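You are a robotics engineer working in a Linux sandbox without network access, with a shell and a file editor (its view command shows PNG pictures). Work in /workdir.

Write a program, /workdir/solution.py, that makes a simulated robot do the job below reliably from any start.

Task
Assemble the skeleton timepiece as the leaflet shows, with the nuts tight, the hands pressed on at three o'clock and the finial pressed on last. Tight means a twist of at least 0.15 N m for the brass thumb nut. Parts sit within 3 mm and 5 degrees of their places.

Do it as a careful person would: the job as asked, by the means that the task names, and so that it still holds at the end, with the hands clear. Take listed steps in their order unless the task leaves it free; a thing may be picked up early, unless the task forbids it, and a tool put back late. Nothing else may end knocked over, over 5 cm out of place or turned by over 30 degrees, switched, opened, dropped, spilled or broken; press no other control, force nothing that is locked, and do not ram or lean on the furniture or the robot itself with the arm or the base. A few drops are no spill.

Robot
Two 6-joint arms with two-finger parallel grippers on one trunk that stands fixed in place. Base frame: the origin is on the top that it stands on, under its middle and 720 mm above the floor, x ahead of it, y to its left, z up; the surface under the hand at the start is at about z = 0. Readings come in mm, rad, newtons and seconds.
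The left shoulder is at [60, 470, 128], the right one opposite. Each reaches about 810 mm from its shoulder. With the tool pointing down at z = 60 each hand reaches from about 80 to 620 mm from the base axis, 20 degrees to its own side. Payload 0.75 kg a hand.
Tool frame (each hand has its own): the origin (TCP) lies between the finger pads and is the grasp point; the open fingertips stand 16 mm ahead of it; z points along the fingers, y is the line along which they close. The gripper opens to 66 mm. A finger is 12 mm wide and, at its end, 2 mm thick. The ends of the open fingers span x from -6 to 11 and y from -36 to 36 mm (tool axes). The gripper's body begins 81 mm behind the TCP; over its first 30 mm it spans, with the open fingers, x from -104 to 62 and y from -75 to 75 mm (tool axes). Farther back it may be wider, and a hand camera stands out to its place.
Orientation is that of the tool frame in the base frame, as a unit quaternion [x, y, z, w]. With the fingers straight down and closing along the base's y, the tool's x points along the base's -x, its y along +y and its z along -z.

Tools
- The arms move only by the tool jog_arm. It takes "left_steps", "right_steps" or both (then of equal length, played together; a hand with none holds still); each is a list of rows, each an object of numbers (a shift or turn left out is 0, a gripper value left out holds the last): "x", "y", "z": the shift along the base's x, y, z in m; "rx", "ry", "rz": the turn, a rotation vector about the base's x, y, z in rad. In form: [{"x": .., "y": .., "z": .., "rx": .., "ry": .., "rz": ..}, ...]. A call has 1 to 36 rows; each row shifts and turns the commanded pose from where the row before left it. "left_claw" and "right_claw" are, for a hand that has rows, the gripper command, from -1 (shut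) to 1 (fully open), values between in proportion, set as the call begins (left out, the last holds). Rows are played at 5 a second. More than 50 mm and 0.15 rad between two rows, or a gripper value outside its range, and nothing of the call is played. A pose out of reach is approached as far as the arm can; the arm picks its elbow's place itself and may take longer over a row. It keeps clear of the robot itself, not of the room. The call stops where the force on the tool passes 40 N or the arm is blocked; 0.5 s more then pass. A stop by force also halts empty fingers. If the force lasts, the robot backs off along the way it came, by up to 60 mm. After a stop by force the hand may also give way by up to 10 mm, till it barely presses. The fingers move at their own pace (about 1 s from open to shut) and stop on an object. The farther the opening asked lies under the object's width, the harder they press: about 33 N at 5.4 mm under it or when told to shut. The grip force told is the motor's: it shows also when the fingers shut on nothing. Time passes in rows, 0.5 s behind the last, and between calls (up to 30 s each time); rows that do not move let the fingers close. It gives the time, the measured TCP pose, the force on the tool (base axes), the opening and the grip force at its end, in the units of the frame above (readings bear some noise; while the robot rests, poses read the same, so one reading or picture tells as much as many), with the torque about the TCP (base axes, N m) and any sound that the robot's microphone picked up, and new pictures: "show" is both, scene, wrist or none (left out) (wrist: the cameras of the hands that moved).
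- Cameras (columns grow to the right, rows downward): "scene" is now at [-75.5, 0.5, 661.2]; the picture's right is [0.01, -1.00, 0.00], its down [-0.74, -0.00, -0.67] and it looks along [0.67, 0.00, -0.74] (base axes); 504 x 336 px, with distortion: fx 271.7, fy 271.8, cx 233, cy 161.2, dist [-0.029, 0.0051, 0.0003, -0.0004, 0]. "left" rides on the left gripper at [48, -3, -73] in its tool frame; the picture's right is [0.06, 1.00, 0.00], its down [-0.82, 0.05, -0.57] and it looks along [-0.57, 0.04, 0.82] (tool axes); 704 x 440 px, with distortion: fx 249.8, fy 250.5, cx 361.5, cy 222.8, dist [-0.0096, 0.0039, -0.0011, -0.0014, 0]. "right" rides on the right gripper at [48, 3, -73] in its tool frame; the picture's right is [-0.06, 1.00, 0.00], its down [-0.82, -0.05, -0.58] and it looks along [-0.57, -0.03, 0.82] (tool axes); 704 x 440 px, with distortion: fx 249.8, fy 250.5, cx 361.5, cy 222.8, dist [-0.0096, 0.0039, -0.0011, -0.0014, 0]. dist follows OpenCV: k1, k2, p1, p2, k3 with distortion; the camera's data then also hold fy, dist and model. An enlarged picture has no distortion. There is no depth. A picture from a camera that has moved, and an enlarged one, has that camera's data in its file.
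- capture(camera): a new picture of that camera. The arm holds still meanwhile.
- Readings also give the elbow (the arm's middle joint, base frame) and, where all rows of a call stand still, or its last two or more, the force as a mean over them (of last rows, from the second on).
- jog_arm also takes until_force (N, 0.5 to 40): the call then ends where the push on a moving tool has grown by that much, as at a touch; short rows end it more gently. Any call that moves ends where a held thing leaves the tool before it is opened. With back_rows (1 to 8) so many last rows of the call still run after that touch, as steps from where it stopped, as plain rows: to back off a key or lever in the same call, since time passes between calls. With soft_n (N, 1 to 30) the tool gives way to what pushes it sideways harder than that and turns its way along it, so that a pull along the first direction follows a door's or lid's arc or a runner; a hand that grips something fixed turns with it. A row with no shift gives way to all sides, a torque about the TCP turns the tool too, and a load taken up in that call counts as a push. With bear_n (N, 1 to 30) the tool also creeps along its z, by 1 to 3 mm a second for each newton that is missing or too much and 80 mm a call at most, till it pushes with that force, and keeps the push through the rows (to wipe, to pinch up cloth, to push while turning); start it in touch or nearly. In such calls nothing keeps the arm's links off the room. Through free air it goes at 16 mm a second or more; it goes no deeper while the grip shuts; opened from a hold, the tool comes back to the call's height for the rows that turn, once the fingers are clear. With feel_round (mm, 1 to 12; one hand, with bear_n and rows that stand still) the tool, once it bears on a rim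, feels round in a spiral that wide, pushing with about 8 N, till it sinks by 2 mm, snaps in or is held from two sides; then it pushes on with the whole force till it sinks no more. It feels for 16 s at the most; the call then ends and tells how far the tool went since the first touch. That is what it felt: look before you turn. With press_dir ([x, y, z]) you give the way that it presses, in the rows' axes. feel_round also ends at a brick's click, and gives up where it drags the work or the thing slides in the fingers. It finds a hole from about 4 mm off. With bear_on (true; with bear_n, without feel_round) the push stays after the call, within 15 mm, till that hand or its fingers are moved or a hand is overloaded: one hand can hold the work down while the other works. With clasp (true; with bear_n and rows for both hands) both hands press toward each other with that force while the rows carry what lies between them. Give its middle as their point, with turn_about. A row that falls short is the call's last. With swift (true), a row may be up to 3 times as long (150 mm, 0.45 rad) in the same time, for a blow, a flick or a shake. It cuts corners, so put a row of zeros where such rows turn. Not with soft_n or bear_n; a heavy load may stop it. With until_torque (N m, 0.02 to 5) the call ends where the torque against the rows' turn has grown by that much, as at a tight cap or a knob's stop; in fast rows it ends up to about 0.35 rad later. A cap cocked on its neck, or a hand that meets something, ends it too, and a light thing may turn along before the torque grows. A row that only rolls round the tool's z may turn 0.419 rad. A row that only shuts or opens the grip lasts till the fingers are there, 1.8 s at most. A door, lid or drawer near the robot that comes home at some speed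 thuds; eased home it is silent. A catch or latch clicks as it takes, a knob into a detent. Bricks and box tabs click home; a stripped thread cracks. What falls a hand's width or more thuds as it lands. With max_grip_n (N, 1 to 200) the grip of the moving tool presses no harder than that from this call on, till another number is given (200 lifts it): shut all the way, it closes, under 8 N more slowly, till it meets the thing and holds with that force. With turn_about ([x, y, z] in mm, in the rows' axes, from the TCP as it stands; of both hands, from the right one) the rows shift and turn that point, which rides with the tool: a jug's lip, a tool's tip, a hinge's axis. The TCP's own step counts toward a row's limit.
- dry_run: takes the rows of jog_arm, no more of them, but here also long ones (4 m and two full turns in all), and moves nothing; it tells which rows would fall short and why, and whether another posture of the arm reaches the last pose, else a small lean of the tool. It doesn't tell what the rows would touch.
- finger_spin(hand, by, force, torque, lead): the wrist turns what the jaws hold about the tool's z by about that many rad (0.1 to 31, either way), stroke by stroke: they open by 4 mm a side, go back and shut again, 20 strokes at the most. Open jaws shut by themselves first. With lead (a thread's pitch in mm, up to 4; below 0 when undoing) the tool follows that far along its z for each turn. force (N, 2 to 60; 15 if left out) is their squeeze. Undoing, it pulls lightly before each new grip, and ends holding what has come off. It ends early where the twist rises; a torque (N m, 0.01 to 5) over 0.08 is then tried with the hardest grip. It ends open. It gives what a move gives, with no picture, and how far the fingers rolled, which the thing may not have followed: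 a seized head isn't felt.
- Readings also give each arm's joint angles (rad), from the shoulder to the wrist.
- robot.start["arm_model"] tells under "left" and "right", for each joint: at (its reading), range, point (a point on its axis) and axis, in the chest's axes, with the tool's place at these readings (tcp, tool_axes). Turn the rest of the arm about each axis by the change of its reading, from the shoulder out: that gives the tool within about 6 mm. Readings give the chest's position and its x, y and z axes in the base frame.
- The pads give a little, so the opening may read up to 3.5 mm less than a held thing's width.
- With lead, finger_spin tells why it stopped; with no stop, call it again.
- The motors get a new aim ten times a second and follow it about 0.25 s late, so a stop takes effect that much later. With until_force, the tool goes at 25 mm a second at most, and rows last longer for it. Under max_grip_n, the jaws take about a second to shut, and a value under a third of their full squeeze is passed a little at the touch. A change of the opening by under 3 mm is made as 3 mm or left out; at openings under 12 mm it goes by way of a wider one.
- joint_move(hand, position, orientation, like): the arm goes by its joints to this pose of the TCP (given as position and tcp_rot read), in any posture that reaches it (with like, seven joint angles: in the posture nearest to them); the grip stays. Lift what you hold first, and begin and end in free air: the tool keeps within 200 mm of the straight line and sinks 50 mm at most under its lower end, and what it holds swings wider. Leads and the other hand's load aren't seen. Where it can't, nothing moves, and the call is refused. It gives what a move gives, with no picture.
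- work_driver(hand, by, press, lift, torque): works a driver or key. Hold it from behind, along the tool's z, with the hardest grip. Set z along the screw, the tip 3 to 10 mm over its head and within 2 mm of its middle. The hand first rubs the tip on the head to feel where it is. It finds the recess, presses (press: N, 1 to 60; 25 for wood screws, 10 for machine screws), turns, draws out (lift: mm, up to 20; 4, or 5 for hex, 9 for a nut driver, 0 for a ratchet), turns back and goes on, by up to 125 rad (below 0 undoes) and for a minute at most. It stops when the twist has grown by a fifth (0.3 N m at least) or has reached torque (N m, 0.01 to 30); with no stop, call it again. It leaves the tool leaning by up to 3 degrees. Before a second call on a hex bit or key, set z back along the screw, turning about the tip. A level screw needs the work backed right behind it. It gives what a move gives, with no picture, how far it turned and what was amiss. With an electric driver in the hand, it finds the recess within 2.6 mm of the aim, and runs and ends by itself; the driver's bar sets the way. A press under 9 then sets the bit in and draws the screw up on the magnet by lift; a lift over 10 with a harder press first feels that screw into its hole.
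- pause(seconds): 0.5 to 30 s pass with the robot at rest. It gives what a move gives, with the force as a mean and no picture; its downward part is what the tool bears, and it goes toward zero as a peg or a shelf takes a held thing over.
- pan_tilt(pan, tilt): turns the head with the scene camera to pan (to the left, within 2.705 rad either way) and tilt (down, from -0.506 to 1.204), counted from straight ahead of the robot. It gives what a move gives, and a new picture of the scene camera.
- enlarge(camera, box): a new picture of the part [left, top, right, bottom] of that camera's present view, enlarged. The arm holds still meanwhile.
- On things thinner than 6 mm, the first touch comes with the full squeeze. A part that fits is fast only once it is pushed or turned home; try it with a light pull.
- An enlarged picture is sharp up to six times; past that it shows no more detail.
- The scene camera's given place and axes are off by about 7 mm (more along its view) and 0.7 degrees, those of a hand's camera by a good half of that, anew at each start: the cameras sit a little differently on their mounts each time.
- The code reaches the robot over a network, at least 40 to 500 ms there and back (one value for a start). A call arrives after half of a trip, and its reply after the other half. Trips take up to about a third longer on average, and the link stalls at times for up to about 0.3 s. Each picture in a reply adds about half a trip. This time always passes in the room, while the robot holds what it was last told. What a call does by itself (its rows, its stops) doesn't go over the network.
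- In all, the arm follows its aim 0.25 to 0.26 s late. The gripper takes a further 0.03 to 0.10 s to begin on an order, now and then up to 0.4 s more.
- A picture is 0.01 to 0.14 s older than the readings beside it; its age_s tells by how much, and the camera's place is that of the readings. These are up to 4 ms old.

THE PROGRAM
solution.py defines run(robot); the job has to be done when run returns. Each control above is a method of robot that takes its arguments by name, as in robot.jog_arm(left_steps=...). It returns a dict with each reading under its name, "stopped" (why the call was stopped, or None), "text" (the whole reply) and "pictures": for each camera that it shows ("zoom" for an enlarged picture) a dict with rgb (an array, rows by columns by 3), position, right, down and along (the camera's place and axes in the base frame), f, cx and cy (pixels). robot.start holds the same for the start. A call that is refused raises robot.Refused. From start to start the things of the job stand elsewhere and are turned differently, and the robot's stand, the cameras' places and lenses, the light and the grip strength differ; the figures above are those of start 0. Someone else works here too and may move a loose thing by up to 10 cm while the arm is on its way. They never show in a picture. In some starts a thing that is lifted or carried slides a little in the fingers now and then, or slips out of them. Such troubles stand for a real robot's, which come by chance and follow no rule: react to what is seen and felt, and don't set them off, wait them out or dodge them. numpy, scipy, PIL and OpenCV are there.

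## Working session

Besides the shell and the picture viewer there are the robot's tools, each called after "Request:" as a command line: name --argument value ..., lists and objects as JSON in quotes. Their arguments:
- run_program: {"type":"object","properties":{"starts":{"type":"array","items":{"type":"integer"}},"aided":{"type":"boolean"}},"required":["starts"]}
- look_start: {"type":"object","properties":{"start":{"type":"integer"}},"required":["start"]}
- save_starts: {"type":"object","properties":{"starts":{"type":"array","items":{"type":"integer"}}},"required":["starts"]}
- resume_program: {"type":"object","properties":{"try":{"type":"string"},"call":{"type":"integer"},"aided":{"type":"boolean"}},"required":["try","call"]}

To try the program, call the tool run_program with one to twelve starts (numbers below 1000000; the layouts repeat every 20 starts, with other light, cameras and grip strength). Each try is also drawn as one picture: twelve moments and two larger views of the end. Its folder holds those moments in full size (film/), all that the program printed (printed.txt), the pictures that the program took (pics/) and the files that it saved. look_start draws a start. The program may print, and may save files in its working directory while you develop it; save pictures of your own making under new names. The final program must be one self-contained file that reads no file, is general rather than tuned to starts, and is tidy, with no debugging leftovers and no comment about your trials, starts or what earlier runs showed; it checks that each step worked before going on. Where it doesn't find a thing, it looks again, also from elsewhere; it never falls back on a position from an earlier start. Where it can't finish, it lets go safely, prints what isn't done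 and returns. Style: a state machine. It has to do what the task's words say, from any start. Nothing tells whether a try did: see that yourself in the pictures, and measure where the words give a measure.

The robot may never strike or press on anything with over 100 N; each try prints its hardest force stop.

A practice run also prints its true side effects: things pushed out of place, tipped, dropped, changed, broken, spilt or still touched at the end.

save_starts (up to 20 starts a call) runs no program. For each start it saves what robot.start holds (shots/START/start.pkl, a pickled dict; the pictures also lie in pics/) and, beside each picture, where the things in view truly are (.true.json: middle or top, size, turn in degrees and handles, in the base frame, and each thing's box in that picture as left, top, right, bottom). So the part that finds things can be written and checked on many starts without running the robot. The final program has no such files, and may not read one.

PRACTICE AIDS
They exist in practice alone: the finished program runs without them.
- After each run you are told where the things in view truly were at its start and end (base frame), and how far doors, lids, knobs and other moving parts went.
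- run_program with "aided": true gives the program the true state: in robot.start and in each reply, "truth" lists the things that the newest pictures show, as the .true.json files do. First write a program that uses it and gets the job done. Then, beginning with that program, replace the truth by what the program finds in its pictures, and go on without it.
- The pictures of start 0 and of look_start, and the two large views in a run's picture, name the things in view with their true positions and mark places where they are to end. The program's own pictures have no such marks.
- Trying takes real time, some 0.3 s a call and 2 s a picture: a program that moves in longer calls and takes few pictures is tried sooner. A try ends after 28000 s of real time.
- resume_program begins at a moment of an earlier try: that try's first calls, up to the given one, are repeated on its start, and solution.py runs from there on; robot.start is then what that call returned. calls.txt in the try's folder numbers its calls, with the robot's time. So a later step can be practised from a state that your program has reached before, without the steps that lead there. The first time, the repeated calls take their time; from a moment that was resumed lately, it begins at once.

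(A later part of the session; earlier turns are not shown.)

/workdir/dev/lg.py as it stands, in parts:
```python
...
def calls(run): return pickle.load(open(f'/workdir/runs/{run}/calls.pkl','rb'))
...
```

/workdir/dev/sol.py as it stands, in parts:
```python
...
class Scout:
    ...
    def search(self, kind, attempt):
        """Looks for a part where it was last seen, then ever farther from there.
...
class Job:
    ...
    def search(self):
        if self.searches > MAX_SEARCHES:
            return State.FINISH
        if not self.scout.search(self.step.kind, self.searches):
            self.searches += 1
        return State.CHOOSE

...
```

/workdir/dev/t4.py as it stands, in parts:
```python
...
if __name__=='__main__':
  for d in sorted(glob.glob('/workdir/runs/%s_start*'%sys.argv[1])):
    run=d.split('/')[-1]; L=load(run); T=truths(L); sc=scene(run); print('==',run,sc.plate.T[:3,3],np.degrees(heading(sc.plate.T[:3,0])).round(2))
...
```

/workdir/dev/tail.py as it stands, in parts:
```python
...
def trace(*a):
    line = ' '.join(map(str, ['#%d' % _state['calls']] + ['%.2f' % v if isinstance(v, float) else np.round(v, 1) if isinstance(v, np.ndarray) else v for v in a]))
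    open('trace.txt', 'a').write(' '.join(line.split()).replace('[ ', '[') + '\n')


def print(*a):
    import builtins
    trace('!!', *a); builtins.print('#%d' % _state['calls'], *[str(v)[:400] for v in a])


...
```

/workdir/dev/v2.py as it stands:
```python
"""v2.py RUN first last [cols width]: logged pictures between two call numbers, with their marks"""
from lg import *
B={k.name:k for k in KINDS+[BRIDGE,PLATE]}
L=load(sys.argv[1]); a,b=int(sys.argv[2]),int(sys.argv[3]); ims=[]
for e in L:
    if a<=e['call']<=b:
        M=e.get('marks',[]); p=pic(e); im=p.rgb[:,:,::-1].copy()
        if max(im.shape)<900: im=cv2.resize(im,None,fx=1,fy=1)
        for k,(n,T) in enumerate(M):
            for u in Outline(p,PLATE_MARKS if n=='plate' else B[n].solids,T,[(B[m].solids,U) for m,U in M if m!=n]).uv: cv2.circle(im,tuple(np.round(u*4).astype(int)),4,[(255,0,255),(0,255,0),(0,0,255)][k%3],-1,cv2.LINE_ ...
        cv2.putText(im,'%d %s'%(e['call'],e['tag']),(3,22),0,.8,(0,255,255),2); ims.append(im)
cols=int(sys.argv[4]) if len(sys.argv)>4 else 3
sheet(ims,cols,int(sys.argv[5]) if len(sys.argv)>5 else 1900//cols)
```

```bash
cd /workdir; for s in 28; do echo == $s; awk '/strokes /{f=1} f' runs/042_start$s/trace.txt | grep -E "stroke |strokes|!!|check|shut|wring" | head -70 | cut -c1-150; done
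```

```text
== 28
#616 strokes left 0.00 26
#628 shut 21.00 23.00 [-2.2 1.2 0.5] [-1.4 -0.5 -0.3]
#629 stroke 5.61 True twist 0.09 [5.5 -6.5 -1.1] miss [-2.1 1. 0.7] 21.00 [([396.0, 118.0, 101.0], -112.0, 0)]
#635 shut 21.80 23.00 [1. 1.1 -0.1] [-3.7 3. -0.1]
#636 stroke 4.86 True twist 0.13 [7.2 -8.1 2.5] miss [0.1 0.4 0.6] 21.00 [([396.0, 118.0, 100.0], -21.0, 0)]
#642 shut 21.80 23.00 [-0.3 0.9 0.8] [-2.6 1.8 -0.3]
#643 stroke 4.02 True twist 0.13 [8.2 -8.6 0.3] miss [0.1 0.6 0.2] 21.00 [([396.0, 118.0, 99.0], 69.0, 0)]
#647 shut 21.00 23.00 [0.7 0.8 -0.6] [1.8 -0.6 0.3]
#648 stroke 3.46 True twist 0.08 [9.1 -8.3 2.1] miss [0.3 0.6 1.7] 21.00 [([396.0, 118.0, 98.0], 160.0, 0)]
#654 shut 21.60 23.00 [1.2 1.4 0.4] [-5. 4.5 -0.4]
#655 stroke 2.69 True twist 0.10 [8. -9.3 1.1] miss [0.8 0.5 0.4] 21.00 [([396.0, 118.0, 98.0], -111.0, 0)]
#661 shut 21.20 23.00 [0.2 0.9 -0.2] [0.8 -0.6 0.2]
#663 stroke 1.89 False twist 0.13 [0.9 -2.2 -3. ] miss [0.8 0.3 1.1] 20.40 [([396.0, 118.0, 97.0], -22.0, 0)]
#670 shut 21.40 23.00 [-0.7 1. 0.7] [-0.1 0.8 0.2]
#672 stroke 1.07 False twist 0.11 [7. -8.9 -1.8] miss [-0.1 0.4 0.3] 20.40 [([396.0, 118.0, 96.0], 68.0, 0)]
#678 shut 21.40 23.00 [-0.1 1. 0.5] [-1. 0.4 -0.5]
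#680 stroke 0.35 False twist 0.17 [7.6 -8.8 1.2] miss [0.2 0.4 0.6] 20.60 [([396.0, 118.0, 95.0], 158.0, 0)]
#688 shut 21.40 23.00 [1. 1. -0.9] [-6.9 5.6 0. ]
#689 !! stopped jog_arm stopped in row 12 (left hand): the held thing left the tool; the commanded pose is now the measured one
#689 stroke -0.40 False twist -0.05 [-1.7 1.4 1. ] miss [0. 0. 0.] 9.40 [([397.0, 118.0, 95.0], 144.0, 0)]
#689 !! step 12, screw: the fingers slipped on the nut
#707 check 0.96 [1.1 -0.5 -0.2] [-0.1 0.2 -0. ] [([397.0, 118.0, 95.0], 144.0, 0)]
#708 strokes left 0.00 26
#723 shut 21.80 23.00 [-0.5 1.2 -0.8] [5.3 -5.4 1.4]
#723 stroke -0.35 False twist 0.16 [5.3 -5.4 1.4] miss [-1.6 1.1 0.3] 21.80 [([397.0, 118.0, 95.0], 144.0, 0)]
#723 wring 0.06 turned [0. 0. 0.] [5.3 -5.4 1.4] 21.80 [([397.0, 118.0, 95.0], 144.0, 0)]
#724 wring 0.18 turned [-0. -0. -1.3] [1.6 -3.1 0.2] 21.80 [([397.0, 118.0, 95.0], 144.0, 0)]
#725 wring 0.16 turned [-0. -0.2 -2.2] [-6.4 3.8 0.2] 21.80 [([397.0, 118.0, 95.0], 144.0, 0)]
#726 wring 0.15 turned [-0.1 -0. -3.7] [3.5 -3.5 2.2] 21.80 [([397.0, 118.0, 95.0], 144.0, 0)]
#727 wring 0.12 turned [-0.1 -0.1 -5.7] [6.3 -6.8 1.6] 21.80 [([397.0, 118.0, 95.0], 144.0, 0)]
#728 wring 0.09 turned [-0.1 -0.1 -7.3] [-1.3 0.3 0.7] 21.80 [([397.0, 118.0, 95.0], 144.0, 0)]
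#729 wring 0.06 turned [-0.2 -0.1 -9.1] [2.4 -3.7 -0.3] 21.80 [([397.0, 118.0, 95.0], 144.0, 0)]
#730 wring 0.12 turned [-0.1 -0.1 -10.7] [-1. -0.2 -0.1] 21.60 [([397.0, 118.0, 95.0], 144.0, 0)]
#731 wring 0.05 turned [-0.2 -0.1 -12.7] [2.2 -3.9 0.3] 21.60 [([397.0, 118.0, 95.0], 144.0, 0)]
#732 wring 0.07 turned [-0.1 -0.1 -14.2] [-2.7 1.7 -0.8] 21.40 [([397.0, 118.0, 95.0], 144.0, 0)]
#733 wring -0.02 turned [-0.1 -0.1 -15.8] [7.5 -8.6 2.9] 21.20 [([397.0, 118.0, 95.0], 144.0, 0)]
#734 wring -0.02 turned [-0. -0. -18.] [-5.8 6.6 -1.3] 21.00 [([397.0, 118.0, 95.0], 144.0, 0)]
#735 wring -0.03 turned [-0.1 -0. -19.7] [-3.3 2.8 -0.8] 21.00 [([397.0, 118.0, 95.0], 144.0, 0)]
#742 shut 21.80 23.00 [0.4 0.9 -0.3] [5.9 -6.5 -0.1]
#743 !! stopped jog_arm stopped in row 12 (left hand): the torque grew by the amount asked; the commanded pose is now the measured one
#743 stroke -0.34 False twist -0.10 [0.2 -2.7 1.4] miss [0. 0. 0.] 3.40 [([397.0, 118.0, 95.0], 141.0, 0)]
#743 !! step 12, screw: the fingers slipped on the nut
#761 check 0.96 [1.1 -0.4 -0.2] [0.2 0.2 -0. ] [([397.0, 118.0, 95.0], 141.0, 0)]
#762 strokes left 0.00 26
#776 shut 21.80 23.00 [-0.4 1.2 -1.5] [-1.6 2.3 0. ]
#776 stroke 0.03 False twist -0.14 [-1.6 2.3 0. ] miss [-1.1 0.6 0.2] 21.80 [([397.0, 118.0, 95.0], 141.0, 0)]
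#776 wring -0.24 turned [0. 0. 0.] [-1.6 2.3 0. ] 21.80 [([397.0, 118.0, 95.0], 141.0, 0)]
#777 wring 0.16 turned [-0.1 -0.1 -1.5] [3.1 -3.8 2.8] 21.80 [([397.0, 118.0, 95.0], 141.0, 0)]
#778 wring 0.14 turned [-0.2 -0.1 -3.5] [3. -3.7 1.9] 22.10 [([397.0, 118.0, 95.0], 141.0, 0)]
#779 wring 0.21 turned [-0.1 -0.2 -4.6] [-5.1 3. 0. ] 22.10 [([397.0, 118.0, 95.0], 141.0, 0)]
#780 wring 0.18 turned [0. -0.1 -5.5] [-2.9 3.3 -0.7] 22.10 [([397.0, 118.0, 95.0], 141.0, 0)]
#781 wring 0.16 turned [-0. -0.1 -6.3] [-3.6 3.1 -0.6] 22.10 [([397.0, 118.0, 95.0], 141.0, 0)]
#782 wring 0.08 turned [-0.1 -0.2 -8. ] [4. -4.9 3.1] 22.10 [([397.0, 118.0, 95.0], 141.0, 0)]
#783 wring 0.16 turned [-0. -0.1 -9.8] [-6.4 4.7 0.3] 21.80 [([397.0, 118.0, 95.0], 141.0, 0)]
#784 wring 0.15 turned [-0.1 -0.1 -11.3] [-5.8 5.8 -0.2] 21.80 [([397.0, 118.0, 95.0], 140.0, 0)]
#785 wring 0.03 turned [-0.1 -0.1 -13.2] [2.2 -3.2 2.6] 21.80 [([397.0, 118.0, 95.0], 140.0, 0)]
#786 wring 0.08 turned [0. -0.2 -14.9] [-6.9 4.6 -0.1] 21.60 [([397.0, 118.0, 95.0], 140.0, 0)]
#787 wring 0.05 turned [-0.1 -0.1 -16.8] [1.7 -2.5 2. ] 21.60 [([397.0, 118.0, 95.0], 140.0, 0)]
#788 wring 0.03 turned [-0.1 -0.2 -18.4] [-5. 3.4 0. ] 21.40 [([397.0, 118.0, 95.0], 140.0, 0)]
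#796 shut 21.80 23.00 [0.8 1.3 0.6] [-3. 2.6 0.7]
#797 !! stopped jog_arm stopped in row 15 (left hand): the force on the tool passed its limit at 40 N (the readings are from after the stop); the comm
#797 stroke 0.30 False twist -0.04 [-1.6 2.2 1.7] miss [0. 0. 0.] 8.60 [([398.0, 118.0, 95.0], 140.0, 0)]
#797 !! step 12, screw: the fingers slipped on the nut
#812 check 0.95 [1.7 -0.2 -0.8] [0.2 0.5 -0.1] [([398.0, 118.0, 95.0], 140.0, 0)]
#813 strokes left 0.00 26
#826 shut 21.80 23.00 [1.7 1.4 -0.4] [0.9 0.1 -0.6]
#826 stroke 0.23 False twist 0.04 [0.9 0.1 -0.6] miss [-0.5 -2.2 0.1] 21.80 [([398.0, 118.0, 95.0], 140.0, 0)]
#826 wring -0.06 turned [0. 0. 0.] [0.9 0.1 -0.6] 21.80 [([398.0, 118.0, 95.0], 140.0, 0)]
#827 wring 0.26 turned [-0. 0.1 -1.2] [-3.1 1.9 0. ] 21.80 [([398.0, 118.0, 95.0], 140.0, 0)]
#828 wring 0.20 turned [-0. -0. -1.7] [-1.8 -0.3 -0.2] 21.80 [([398.0, 118.0, 95.0], 140.0, 0)]
```

```bash
cd /workdir; cat > dev/n2.py <<'E'
import re,sys
for run in sys.argv[1:]:
    print('==',run); seq=[]; tot=0; last=None; h=[]
    def flush():
        global seq
        if seq: print('   wring',' '.join('%d/%.1f'%(round(100*a),b) for a,b,c in seq[:9]),'yaw',seq[0][2],seq[-1][2],'n',len(seq)); seq=[]
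    for l in open('/workdir/runs/%s/trace.txt'%run):
        w=l.split()
        y=re.search(r'\], (-?[\d.]+), \d+\)\]',l); y=float(y.group(1)) if y else None
        if w[1]=='wring': seq.append((float(w[2]),float(re.search(r'\] ([\d.]+) \[',l).group(1)),y)); continue
        if w[1] in('stroke','strokes','==') or '!!' in l: flush()
        if w[1]=='==':
            if h: print('   total turns %.2f'%(tot/360),'heights',h[0],h[-1],len(h))
            tot=0; last=None; h=[]
        if w[1]=='strokes': print(' ',l.strip()); n=int(w[-1])
        if w[1]=='stroke' and y is not None:
            h.append(float(w[2])); tot+=(n-1)*11.25 if last is None else (last-y+10)%360-10; last=y
        if 'stopped jog' in l and h: print('   ',w[0],l[l.index('row'):][:60].strip())
E
python dev/n2.py 042_start25 042_start26 042_start27 042_start28 | cut -c1-150; python dev/n2.py 042_start20 042_start23 | grep total
```

```text
== 042_start25
  #684 strokes left 0.00 27
    #750 row 12 (left hand): the torque grew by the amount asked; the
   wring -17/20.5 27/20.7 24/20.7 yaw -88.0 -88.0 n 3
   total turns 6.09 heights 6.07 0.42 8
  #800 strokes right 0.00 26
    #859 row 28 (right hand): the held thing left the tool; the comma
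  #883 strokes right 0.00 26
   wring -3/21.4 23/21.6 20/21.6 20/21.6 7/21.6 21/21.9 20/21.9 18/21.9 19/21.9 yaw 133.0 132.0 n 16
    #920 row 26 (right hand): the held thing left the tool; the comma
  #941 strokes right 0.00 27
   wring -4/21.4 21/21.4 19/21.4 26/21.4 23/21.4 23/21.6 20/21.6 21/21.6 18/21.6 yaw 134.0 132.0 n 22
    #977 row 2 (right hand): the torque grew by the amount asked; the
   wring -11/21.2 25/21.2 24/21.2 26/21.2 28/21.4 yaw 131.0 131.0 n 5
   total turns 6.11 heights 5.44 -0.48 13
  #1021 strokes right 20.00 13
   wring 14/20.5 24/20.5 18/20.5 22/20.5 31/20.5 yaw -178.0 179.0 n 5
   total turns 6.00 heights 5.94 0.43 16
== 042_start26
  #617 strokes left 0.00 27
    #682 row 15 (left hand): the torque grew by the amount asked; the
   wring -23/20.4 1/20.4 -1/20.4 0/20.4 2/20.4 7/20.4 10/20.4 5/20.4 6/20.4 yaw 101.0 83.0 n 12
    #711 row 24 (left hand): the held thing left the tool; the comman
  #727 strokes left 0.00 27
   wring 8/20.7 28/20.7 35/20.7 yaw -54.0 -54.0 n 3
   total turns 6.12 heights 5.0 -1.02 11
  #782 strokes right 0.00 27
    #837 row 5 (right hand): the torque grew by the amount asked; the
   wring -16/20.7 32/20.7 34/20.7 yaw -45.0 -46.0 n 3
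   total turns 6.10 heights 5.64 0.24 8
  #887 strokes right 20.00 14
  #920 strokes right 20.00 14
   wring 24/20.7 13/20.7 27/20.7 18/20.7 26/20.7 24/20.7 yaw 137.0 134.0 n 6
   total turns 6.43 heights 5.61 -0.31 17
== 042_start27
  #562 strokes left 0.00 27
    #618 row 11 (left hand): the torque grew by the amount asked; the
   wring -19/22.0 2/22.0 4/22.0 3/22.0 1/22.0 4/22.0 5/22.0 3/22.0 1/22.0 yaw -131.0 -149.0 n 12
    #636 row 3 (left hand): the torque grew by the amount asked; the
   wring -21/20.5 5/20.5 4/20.5 1/20.5 6/20.5 3/20.5 2/20.5 6/20.5 7/20.5 yaw -155.0 -173.0 n 12
    #655 row 36 (left hand): the torque grew by the amount asked; the
   wring -22/21.7 7/21.7 5/21.7 6/21.7 4/21.7 8/21.7 3/21.7 4/21.7 7/21.7 yaw -7.0 -26.0 n 12
    #676 row 12 (left hand): the torque grew by the amount asked; the
   wring -29/20.8 25/20.8 26/20.8 yaw 94.0 93.0 n 3
   total turns 6.08 heights 6.47 1.08 10
  #720 strokes right 0.00 26
   wring 21/22.0 18/22.0 18/22.0 18/22.0 16/22.0 17/22.0 21/22.0 18/22.0 13/22.0 yaw -47.0 -48.0 n 16
    #811 row 27 (right hand): the force on the tool passed its limit
  #827 strokes right 0.00 27
   wring -22/21.1 30/21.4 27/21.4 yaw -45.0 -46.0 n 3
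   total turns 6.10 heights 5.65 0.25 11
  #893 strokes right 30.00 13
    #1003 row 18 (right hand): the torque grew by the amount asked; th
   wring -29/20.5 -3/20.5 -1/20.5 -2/20.5 -18/20.5 -10/20.5 -5/20.5 -19/20.5 4/20.5 yaw -39.0 -57.0 n 12
    #1022 row 17 (right hand): the held thing left the tool; the comma
  #1038 strokes right 30.00 13
   wring -21/21.7 -5/21.7 1/21.7 2/21.7 9/21.7 8/21.7 -4/21.7 -4/21.7 -2/21.7 yaw -57.0 -75.0 n 12
    #1076 row 15 (right hand): the torque grew by the amount asked; th
   wring -14/21.4 19/21.4 14/21.4 12/21.7 20/21.7 16/21.7 9/21.7 6/22.0 14/22.0 yaw -106.0 -108.0 n 13
    #1095 row 14 (right hand): the torque grew by the amount asked; th
  #1112 strokes right 30.00 13
   wring -12/22.0 17/22.0 9/22.0 18/22.0 14/21.7 4/21.7 6/21.7 6/21.7 -1/21.4 yaw -108.0 -108.0 n 13
    #1158 row 6 (right hand): the torque grew by the amount asked; the
   wring -27/20.8 25/20.8 27/20.8 yaw -108.0 -109.0 n 3
   total turns 7.06 heights 5.98 0.94 23
== 042_start28
  #616 strokes left 0.00 26
    #689 row 12 (left hand): the held thing left the tool; the comman
  #708 strokes left 0.00 26
   wring 6/21.8 18/21.8 16/21.8 15/21.8 12/21.8 9/21.8 6/21.8 12/21.6 5/21.6 yaw 144.0 144.0 n 13
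    #743 row 12 (left hand): the torque grew by the amount asked; the
  #762 strokes left 0.00 26
   wring -24/21.8 16/21.8 14/22.1 21/22.1 18/22.1 16/22.1 8/22.1 16/21.8 15/21.8 yaw 141.0 140.0 n 13
    #797 row 15 (left hand): the force on the tool passed its limit a
  #813 strokes left 0.00 26
   wring -6/21.8 26/21.8 20/21.8 22/21.8 19/21.8 18/21.8 15/21.8 18/21.8 19/21.8 yaw 140.0 139.0 n 17
    #852 row 24 (left hand): the force on the tool passed its limit a
  #871 strokes left 0.00 26
   wring -22/21.8 23/21.8 24/21.8 23/21.8 20/21.8 18/21.8 22/22.1 22/22.1 19/22.1 yaw 138.0 137.0 n 18
    #910 row 17 (left hand): the torque grew by the amount asked; the
   total turns 6.10 heights 5.61 0.36 17
  #980 strokes right 0.00 27
    #1038 row 3 (right hand): the torque grew by the amount asked; the
   wring -21/20.6 2/20.6 4/20.6 -1/20.6 2/20.6 0/20.6 1/20.6 -5/20.6 2/20.6 yaw -61.0 -79.0 n 12
    #1060 row 4 (right hand): the torque grew by the amount asked; the
   wring -25/20.8 33/20.8 29/20.8 yaw 92.0 92.0 n 3
   total turns 6.09 heights 6.32 0.68 9
  #1116 strokes right 20.00 14
    #1217 row 12 (right hand): the torque grew by the amount asked; th
   wring -20/20.6 -9/20.6 -12/20.6 -1/20.6 -6/20.6 -9/20.6 -2/20.6 -2/20.6 -13/20.6 yaw 132.0 114.0 n 12
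  #1266 strokes right 20.00 14
   wring -18/21.8 9/21.8 8/21.8 10/21.6 3/21.6 2/21.4 -2/21.4 -2/21.2 -2/21.0 yaw -142.0 -142.0 n 12
    #1302 row 1 (right hand): the held thing left the tool; the comman
  #1318 strokes right 20.00 14
   wring -16/21.8 14/21.8 13/21.8 13/21.6 5/21.6 -3/21.4 -1/21.2 -4/21.0 -4/21.0 yaw -142.0 -143.0 n 13
   wring 11/19.9 16/19.9 22/19.9 22/19.9 17/19.9 22/19.9 9/19.7 -5/19.3 yaw -143.0 -143.0 n 8
    #1352 row 2 (right hand): the held thing left the tool; the comman
  #1368 strokes right 20.00 14
   wring -17/21.8 20/21.8 15/21.8 7/21.8 3/21.8 8/21.6 7/21.6 5/21.4 1/21.2 yaw -143.0 -143.0 n 13
    #1401 row 19 (right hand): the held thing left the tool; the comma
  #1417 strokes right 20.00 13
    #1427 row 3 (right hand): the torque grew by the amount asked; the
   wring -39/20.6 20/20.6 20/20.6 26/20.6 27/20.6 yaw -141.0 -141.0 n 5
   total turns 6.18 heights 6.47 1.33 23
   total turns 6.09 heights 4.79 -0.71 10
   total turns 6.10 heights 6.51 0.83 10
   total turns 6.22 heights 7.47 2.09 28
   total turns 6.13 heights 5.35 -0.82 9
   total turns 6.10 heights 5.97 0.85 8
   total turns 6.22 heights 5.24 -0.62 19
```

```bash
cd /workdir; p(){ awk -v a=$2 -v b=$3 '{n=substr($1,2)+0} n>=a&&n<=b' runs/042_start$1/trace.txt | cut -c1-${4:-165}; }; p 20 843 856; echo; p 28 1238 1251; echo; p 26 887 906; echo; p 29 500 600; cat > dev/p.sh <<'E'
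#!/bin/bash
awk -v a=$2 -v b=$3 '{n=substr($1,2)+0} n>=a&&n<=b' /workdir/runs/$1/trace.txt | cut -c1-${4:-165}
E
chmod +x dev/p.sh
```

```text
#843 strokes right 20.00 13
#846 find 0.98 [454.1 -45.9 96.3] [2.5 1.6 0.3] 0.40
#848 find 0.98 [454.5 -46.8 96.2] [0.4 -0.8 -0.2] 0.53
#850 reach 2 0.60 [-1.7 -1.6 -0.8] -4.56
#851 reach 2 0.60 [0.4 0.1 1.5] -0.34
#853 reach 0 0.60 [-0.1 0.2 -1.6] -2.79
#854 reach 0 0.60 [1.3 1. -2.2] -3.35
#855 reach 0 0 [-0.3 0.1 4.5] -4.39
#855 !! step 14, screw: the fingers were stopped on their way down

#1238 find 0.92 [456.9 -50.5 89.6] [-0.1 -0.2 -0.4] 0.95
#1240 reach 0 0.60 [0.8 2.3 0.9] 2.61
#1241 reach 0 0.60 [0.5 -0.1 0.4] -0.80
#1242 shut 21.20 23.00 [-0.8 -0.5 -0.5] [-3.5 -2.2 0.1]
#1243 stroke 0.62 False twist 0.06 [-8.2 -15. -0.7] miss [0.4 -1.9 0.2] 21.20 [([459.0, -51.0, 94.0], -142.0, 0)]
#1246 find 0.85 [457. -50.5 89.6] [0. -0. -0.] 0.95
#1248 reach 0 0.60 [0.2 -0.5 -1.7] 2.09
#1249 reach 0 0.60 [-0.9 -0.3 -2.7] -0.91
#1250 reach 0 0 [-0.1 0.7 4.2] -3.82
#1250 !! step 14, screw: the fingers were stopped on their way down

#887 strokes right 20.00 14
#890 find 0.94 [450.7 -50.5 94.6] [4.4 2.1 1.2] 0.42
#892 find 0.98 [450.8 -50.7 93.8] [0.1 -0.1 -0.8] 0.44
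#894 reach 2 0.60 [-1.3 -0.8 5.8] 1.51
#895 reach 2 0.60 [-1.5 -1.1 -7. ] 3.08
#896 reach 2 0 [-0.8 -0.3 0.8] -4.36
#898 reach 0 0.60 [0.4 -0.8 4.6] 1.10
#899 reach 0 0.60 [0.7 0.3 -1.2] 2.23
#900 reach 0 0 [-0.4 -0.2 -5. ] -2.17
#901 find 0.98 [450.7 -51. 94.5] [-0.1 -0.3 0.7] 0.29
#903 reach 0 0.60 [-0.1 -0.8 -2.9] 2.87
#904 reach 0 0.60 [0.9 -0. 1.7] -3.33
#905 shut 0.00 23.00 [-2.2 -1.1 -8.4] [5.5 3.1 0.1]
#905 !! step 14, screw: the fingers did not close on the part

#500 reach 0 0.60 [0.4 -0.1 -1.2] 3.49
#501 reach 0 0.60 [0.1 0.4 -1.2] -0.89
#502 reach 0 0 [-0.3 -0.6 -1.2] -1.10
#503 shut 19.70 20 [1.6 0.8 1.1] [2.4 -2.6 0. ]
#505 held 0.74 pad [-0.8 -0.1 0.1] turn [0. -0.6 0.1] opening 19.70
#508 plate 0.91 58 [1.8 1.9 5. ] [0. -0.6 -0.1]
#508 offset [-2.2 -1. 18.5] tilt [-0.2 0.9 0.1] [-11.9 15. -7.8]
#510 offset [0.7 -1.2 7.3] tilt [0.5 0.2 0.2] [13.6 -16.6 0. ]
#512 offset [0.4 -0.1 11.2] tilt [0.4 -0. -0.1] [13.4 -15.7 0. ]
#514 offset [0.9 -0.8 8.4] tilt [0.4 -0.1 -0.2] [2.6 -2.5 1. ]
#516 offset [-1.3 0.3 7.3] tilt [1. 0.7 -0.2] [0.9 -0.9 -7.3]
#518 offset [0.2 -1.8 9.8] tilt [0.2 0.3 -0.1] [6.2 -8.9 -4. ]
#520 offset [0.3 1.2 12.2] tilt [0.7 0.1 -0.1] [6.4 -7.1 -4.5]
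#522 offset [1.3 0.2 8.4] tilt [0.7 0.3 -0. ] [1.8 -2. 1.3]
#524 offset [0.5 0.1 -4. ] tilt [2.2 1.5 -0.1] [-3.7 3.8 2.1]
#526 held 0.77 pad [-0.4 0.1 -0.2] turn [0.1 11.1 -0. ] opening 19.80
#526 offset [1. -0. -1.2] tilt [10.2 -0.4 -0.1] [9.2 -11.7 6.4]
#528 offset [1.2 -0.2 -0.9] tilt [10. -0.6 -0. ] [12.1 -15. 3.3]
#530 offset [0.4 0.3 -1.1] tilt [10.2 -0.3 -0.1] [6.3 -7.7 -3.8]
#532 offset [0.2 2.2 2.4] tilt [10.3 -0.4 -0.1] [1.5 -1.1 -7.8]
#534 offset [-0.3 -3.6 16.2] tilt [3.1 -0.8 -0.4] [9. -10.9 3. ]
#536 held 0.80 pad [1.1 0. -0.7] turn [-0. 6.8 0.1] opening 19.70
#536 offset [-0.1 -0.8 -0.7] tilt [10.1 -0.7 -0.4] [-5.2 7.4 5.4]
#538 offset [-0.6 -0.6 -0.6] tilt [10.1 -0.7 -0.4] [-1.5 -0.8 -3.9]
#540 offset [-0.2 -0.3 -0.4] tilt [10.1 -0.6 -0.3] [8.3 -9.7 -3. ]
#542 offset [0.4 -0.9 -0.6] tilt [10.1 -0.5 -0.2] [-6.3 7.1 2.4]
#542 stir
#544 held 0.81 pad [-0.7 -0. 0.5] turn [0. 4. -0.2] opening 19.80
#544 offset [0. -3.7 -10.7] tilt [13.8 -0.5 -0.1] [4.6 -6.8 7.5]
#546 held 0.31 pad [-0.4 0.4 -0.4] turn [0.2 -5. -0. ] opening 19.80
#546 !! step 11, seat: the part is not seen in the fingers
#578 plate 0.78 514 [0.5 1.1 -0.9] [-0.1 0.4 -0.2]
#578 check 0.32 [0.7 0.9 3.5] [0.1 -0.5 0.2] [([394.0, 3.0, 122.0], 91.0, 14)]
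#581 plate 0.70 441 [-1.4 0.4 1.1] [0.1 0.1 -0.1]
#581 check 0.22 [0.7 -0.6 16.2] [-0. -0.3 -0.1] [([394.0, 3.0, 122.0], 91.0, 14)]
#581 !! step 11, check: the part is not seen on its post
```

```bash
cd /workdir; dev/p.sh 042_start31 420 446; echo; dev/p.sh 042_start25 488 570 | head -60; cd dev; python v2.py 042_start31 426 441 3 520; cp ../view/m.png ../view/a.png; python v2.py 042_start25 513 525 3 520
```

```text
#420 held 0.86 pad [-0.3 -0. -0.6] turn [-0.1 -0.3 -0. ] opening 14.30
#420 offset [0.1 0.3 -61. ] tilt [0.8 0.4 0.1] [2.4 2. 2.7]
#424 check 0.89 [-0.2 0.2 0.7] [0.2 -0. -0. ] [([456.0, -100.0, 61.0], -14.0, 0)]
#425 == brass pillar left final cost 1.11 pitch -10 h 17.00 from [243.7 123.9 32.5] 0 to [392.4 67.5 36. ] 0
#429 find 0.83 [243. 123.7 9.4] [-0.7 -0.2 -0.6] 0.11
#431 find 0.84 [243.3 123.6 9.1] [0.3 -0.1 -0.3] 0.12
#433 reach 2 0.60 [1. -0.3 1.4] 2.64
#435 shut 13.00 14 [1. -0.1 2. ] [-4.2 5.3 1.4]
#437 held 0.31 pad [0.6 2.1 8.8] turn [-0.1 0.9 0. ] opening 14.30
#437 !! step 8, pick: the part is not seen in the fingers
#441 held 0.27 pad [2.3 2. 0.7] turn [-0.7 4.1 -0.1] opening 14.30
#441 !! step 8, relay: the part is not seen in the fingers
#445 held 0.25 pad [2.5 2. 0.4] turn [-0.5 4.1 -0. ] opening 14.30
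#445 !! step 8, relay: the part is not seen in the fingers

#488 offset [-0.1 0.4 -65.4] tilt [-0.3 -1.3 -0.1] [9.7 8.8 2.4]
#492 check 0.82 [-0.1 -0. 0.5] [-0.2 -0.1 -0. ] [([396.0, -106.0, 59.0], 135.0, 0)]
#493 == steel bell right final cost 4.81 pitch 10 h 7.00 from [476.6 -312.1 20. ] 0 to [456.1 -51.5 69. ] 0
#496 find 0.98 [476.3 -312.8 8.9] [-0.3 -0.6 -1.1] 0.46
#498 find 1.03 [476.2 -313.1 9.5] [-0.1 -0.3 0.6] 0.33
#501 reach 0 0.60 [0.7 0. 1.7] -1.31
#502 reach 0 0.60 [-0.2 -0.5 1.9] -0.95
#503 reach 0 0 [0.1 -0.3 2.1] 0.27
#504 shut 50.80 52 [-1.7 -0.2 -2. ] [-0.5 -0.2 0. ]
#506 held 0.90 pad [0.4 0. -0.9] turn [0.3 -1.7 -0. ] opening 50.80
#509 offset [3.8 -4.9 18.1] tilt [-0.1 0.8 -0.8] [-10.5 -10.2 -2.8]
#511 offset [-0.4 2.4 11.3] tilt [0.3 -0.8 0.1] [15.2 16.3 1.8]
#513 offset [-0.4 2.1 6.1] tilt [0.1 -0.2 0.2] [-9.4 -9.1 -1.9]
#515 offset [-1.9 -0.1 6. ] tilt [-0.3 0.4 0.1] [-8.7 -9.9 -5.5]
#517 offset [0.5 0.4 5. ] tilt [-0.3 -0.2 -0.2] [-4.9 -5.8 -3.5]
#519 offset [0.9 1. -0.1] tilt [-0.6 0.7 -0.2] [-12.3 -12.4 3. ]
#519 stir
#521 held 0.33 pad [-0.9 -0.3 -1.7] turn [0.1 1.7 -0. ] opening 50.10
#521 !! step 10, insert: the part is not seen in the fingers
#525 held 0.26 pad [-1.1 -0.4 -0.7] turn [-0.3 1. 0. ] opening 49.90
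#525 !! step 10, relay: the part is not seen in the fingers
#529 held 0.28 pad [-0.8 -0.9 -0. ] turn [0.1 0. -0.1] opening 49.90
#529 !! step 10, relay: the part is not seen in the fingers
#533 held 0.26 pad [-1.2 -0.5 -0.6] turn [-0.2 0.6 -0. ] opening 49.90
#533 !! step 10, relay: the part is not seen in the fingers
#537 held 0.37 pad [-4.2 -0.8 -3.8] turn [-0. 1.4 -0. ] opening 49.90
#537 !! step 10, relay: the part is not seen in the fingers
#541 held 0.29 pad [-1.6 -1. -0. ] turn [0.1 0.3 -0.1] opening 49.90
#541 !! step 10, relay: the part is not seen in the fingers
#545 held 0.41 pad [-7.4 -0.7 0.4] turn [-0.4 -1. -0. ] opening 49.90
#559 == steel bell right final cost 6.39 pitch -10 h 7.00 from [476.2 -313.2 19.5] 0 to [456.9 -51.5 69. ] 0
#562 find 0.88 [459.3 -316.5 9.1] [-16.9 -3.4 -0.4] 0.33
#564 find 0.92 [459.2 -317. 8.7] [-0.1 -0.4 -0.4] 0.17
#567 reach 0 0.60 [1.1 0.9 2. ] -2.40
#568 reach 0 0.60 [-0.5 0.4 -0.4] 2.86
#569 shut 49.70 52 [-0.1 -1.1 0.4] [-5.2 -2.3 2.4]
```

View /workdir/view/a.png

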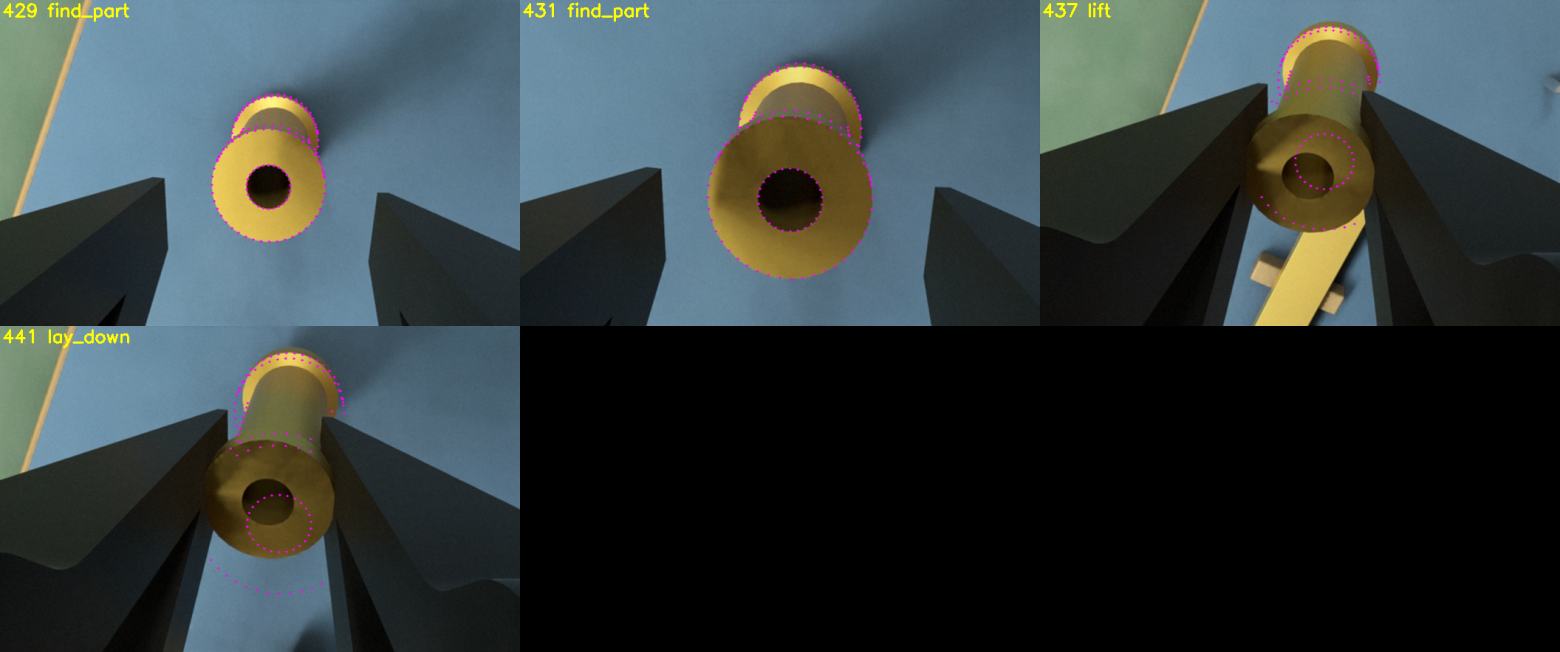

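View /workdir/view/m.png

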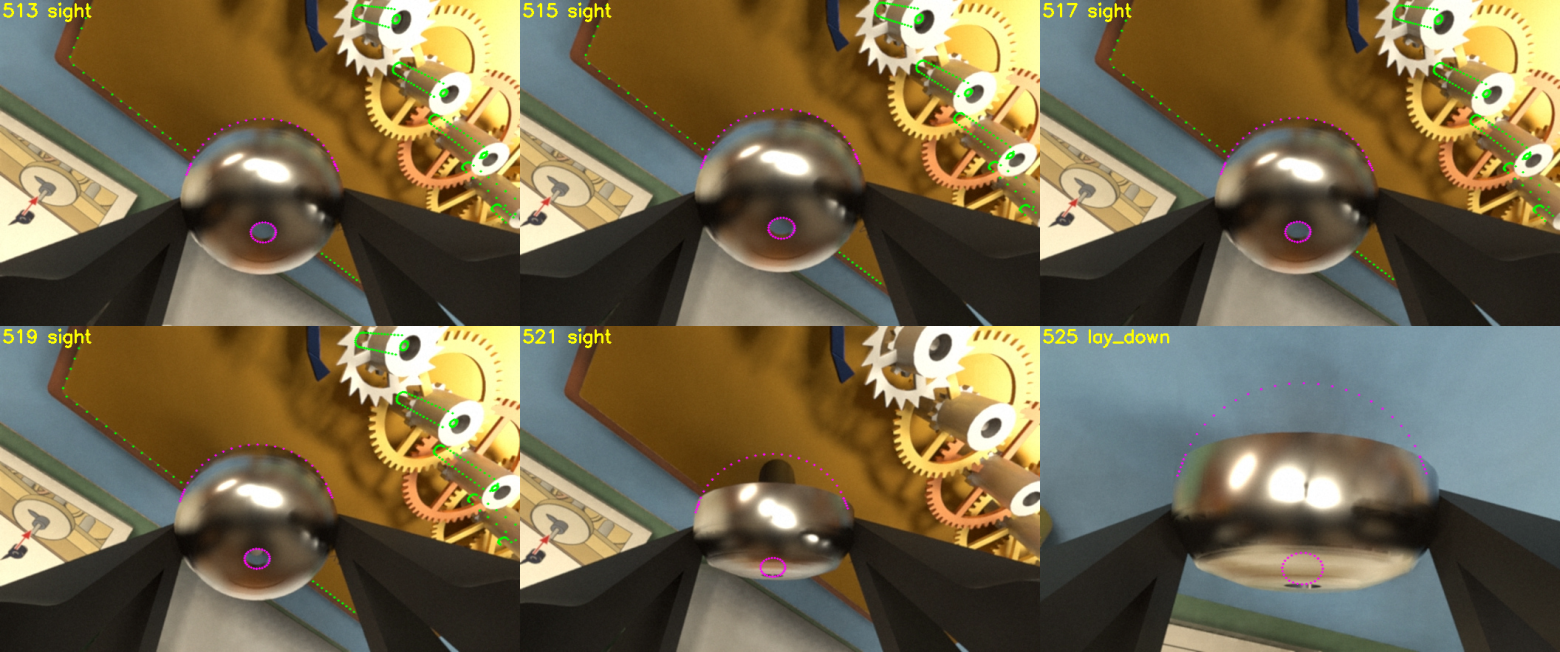

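```bash
cd /workdir/dev; cat > j2.py <<'E'
"""j2.py RUN side a b: joints (mrad) and tcp per call"""
from lg import *
import re
prev=None
for n,name,kw,text in calls(sys.argv[1]):
    if int(sys.argv[3])<=n<=int(sys.argv[4]):
        g=lambda k:np.array(eval(re.search(sys.argv[2]+'_'+k+r': (\[.*?\]|[-\d.]+)',text).group(1)))
        q=g('joint angles')[[0,1,3,4,5,6]]*1000; p=g('position')
        print(n,name,{k:(round(v,2) if isinstance(v,float) else v) for k,v in kw.items() if k not in('like','position','orientation')},(q if prev is None else q-prev).round(),p,g('wrist_force'),g('grip_width')); prev=q
E
python j2.py 042_start26 right 891 906; python j2.py 042_start20 right 849 856; cd ..; cat > dev/s1.py <<'E'
"""s1.py RUNNO: stats of shut offsets, tap depths, calls per step"""
import re,sys,glob,numpy as np,collections
Z=collections.defaultdict(list); C=collections.defaultdict(list)
for d in sorted(glob.glob('/workdir/runs/%s_start*'%sys.argv[1])):
    kind=None; first=False; c0=None
    for l in open(d+'/trace.txt'):
        w=l.split(); n=int(w[0][1:])
        if w[1]=='==':
            if kind: C[kind].append(n-c0)
            kind=l[l.index('==')+3:].split(' left')[0].split(' right')[0]; first=True; c0=n
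        if w[1]=='shut' and first: Z[kind].append(float(re.search(r'\[(.*?)\]',l).group(1).split()[2])); first=False
for k in Z: print(k.ljust(18),'z',' '.join('%.1f'%v for v in Z[k]),'| calls',*C[k])
E
python dev/s1.py 042
```

```text
891 jog_arm {} [  703.   846.   597.   346.  1625. -1473.] [455.  -46.4 133.1] [2.4 2.  3.1] 36.4
893 jog_arm {} [ -1.  23.   3.   1.   0. -24.] [454.9 -47.2 119.1] [4.2 3.4 4.7] 36.4
894 jog_arm {} [  0.   0. -12.   6.  23.  -4.] [452.2 -48.2 123.3] [-14.4 -12.6  -4.2] 36.4
895 jog_arm {} [ 0. 18.  7.  0. -7. -2.] [452.1 -48.4 110.5] [-15.3 -13.   -2.9] 36.4
896 jog_arm {} [  0. -13.  -2.  -2.  -2.   0.] [452.7 -47.7 118.3] [ 9.3  7.1 -0.9] 36.4
897 jog_arm {} [  0.   2.   2.  -4.  -4. -12.] [453.3 -48.5 116.2] [-4.9 -3.4  0.1] 36.4
898 jog_arm {} [ 0. -2. -9.  0.  7.  9.] [453.8 -48.2 120.2] [-12.3 -10.4  -3.7] 36.4
899 jog_arm {} [ 0.  9.  2.  2. -7.  0.] [454.2 -47.1 114.3] [1.5 1.2 2.8] 36.4
900 jog_arm {} [  0.   2.   9.   0.  -3. -11.] [453.1 -47.5 110.5] [13.4 11.5  3.1] 36.4
902 jog_arm {} [  0. -16.   2.  -2.  -7.   9.] [454.6 -47.1 119.7] [16.  13.3  2.4] 36.4
903 jog_arm {} [0. 7. 5. 0. 5. 0.] [453.3 -48.4 113.3] [-12.8 -11.6  -2.3] 36.4
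904 jog_arm {} [ 0. -7. -2.  0. -3.  0.] [454.2 -47.7 118. ] [9.5 7.2 0.2] 36.4
905 jog_arm {'max_grip_n': 8, 'right_claw': -1.0} [  1.  -5. -12.  -3.   8.   2.] [454.4 -47.9 125. ] [5.5 3.1 0.1] 0.0
906 jog_arm {'right_claw': 0.09} [0. 0. 0. 0. 0. 0.] [454.3 -48.  125. ] [4.9 3.4 0. ] 36.0
849 jog_arm {} [  724.   810.   721.   274.  1517. -1260.] [456.4 -47.8 113. ] [-12.9 -11.3  -3. ] 35.6
850 jog_arm {} [ 0. -5.  3. -2.  1.  0.] [455.8 -48.4 114.4] [ 1.2  0.5 -4.2] 35.6
851 jog_arm {} [ 0. -2. -5.  0. -7.  7.] [457.8 -46.8 116.7] [-7.5 -6.5 -3.3] 35.6
852 jog_arm {} [ 0.  5.  9.  0.  2. -5.] [456.1 -48.  111.7] [-12.7 -11.1  -3.6] 35.6
853 jog_arm {} [  0.   0.   0.   0. -12.   5.] [457.3 -46.7 111.6] [-6.  -4.  -4.9] 35.6
854 jog_arm {} [ 0.  0.  2.  0. -9. -7.] [458.6 -45.9 111. ] [11.7  8.9  1. ] 35.6
855 jog_arm {} [  0. -16.   7.   0.   5.   0.] [457.  -46.9 117.7] [11.7 10.9  0.4] 35.6
856 jog_arm {'right_claw': 0.09} [0. 0. 0. 0. 0. 2.] [456.8 -46.9 117.9] [ 8.3  8.4 -0.6] 35.6
mainspring barrel  z -0.0 0.6 -1.4 0.5 0.8 1.0 0.4 -0.9 -0.9 | calls 28 30 32 33 30 32 25 38 35
center wheel       z -0.2 -0.7 -1.9 -0.4 -0.3 0.4 -1.8 0.2 0.5 0.4 | calls 29 18 20 27 56 30 29 30 47 30
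third wheel        z -0.5 -0.0 -0.3 0.5 -0.9 -1.7 0.0 0.2 | calls 29 29 34 42 35 33 31 32
fourth wheel       z 0.6 1.0 1.0 0.8 0.1 -0.9 -1.5 -1.1 -0.5 | calls 30 30 28 34 22 28 34 40 31
escape wheel       z -0.3 -0.4 0.9 -0.7 -1.8 -0.0 -0.3 -0.7 | calls 36 28 27 34 36 39 34 35
pallet anchor      z 0.8 -0.3 0.6 0.8 -1.6 -1.0 0.4 -1.0 0.1 0.5 -0.3 | calls 36 32 21 34 21 39 39 32 34 20 32
bell stem          z 0.5 0.9 -0.4 -1.4 -0.5 0.7 -0.6 0.9 | calls 25 34 25 37 37 40 41 33
brass pillar       z -0.7 0.0 -0.4 0.1 -0.4 0.9 1.3 -0.9 0.2 0.1 -1.3 0.7 -0.1 0.3 -0.3 -0.3 1.1 -0.5 2.0 | calls 34 20 31 31 35 32 20 37 27 21 32 31 32 37 21 35 32 39
steel bell         z 0.3 0.5 -2.0 0.4 1.2 0.1 0.1 -1.5 | calls 38 35 66 34 30 30 32 34
bridge bar         z 0.3 -0.9 0.2 1.1 -0.2 -1.3 1.1 | calls 55 87 48 54 44 56
brass thumb nut    z -0.5 0.6 -0.9 0.8 -0.0 0.2 -0.9 -0.5 0.6 -0.6 0.8 0.4 1.4 0.6 0.3 -0.9 -0.3 -0.9 | calls 151 140 366 109 98 183 116 229 140 166 107 204 161 173 318 365 142 369
clock face         z -0.1 -0.7 -1.9 0.5 -0.0 1.0 -1.1 | calls 34 38 45 72 51 20 39
hour hand          z -0.3 -0.4 -0.2 -0.3 -0.0 -1.4 0.0 -0.2 1.6 -0.4 -0.7 | calls 22 37 20 46 42 22 43 21 46 18
minute hand        z -0.8 1.1 0.9 -2.4 0.8 -1.5 -1.3 1.0 | calls 21 34 22 40 22 105 79
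finial             z -1.0 0.1 0.3 -0.8 | calls
```

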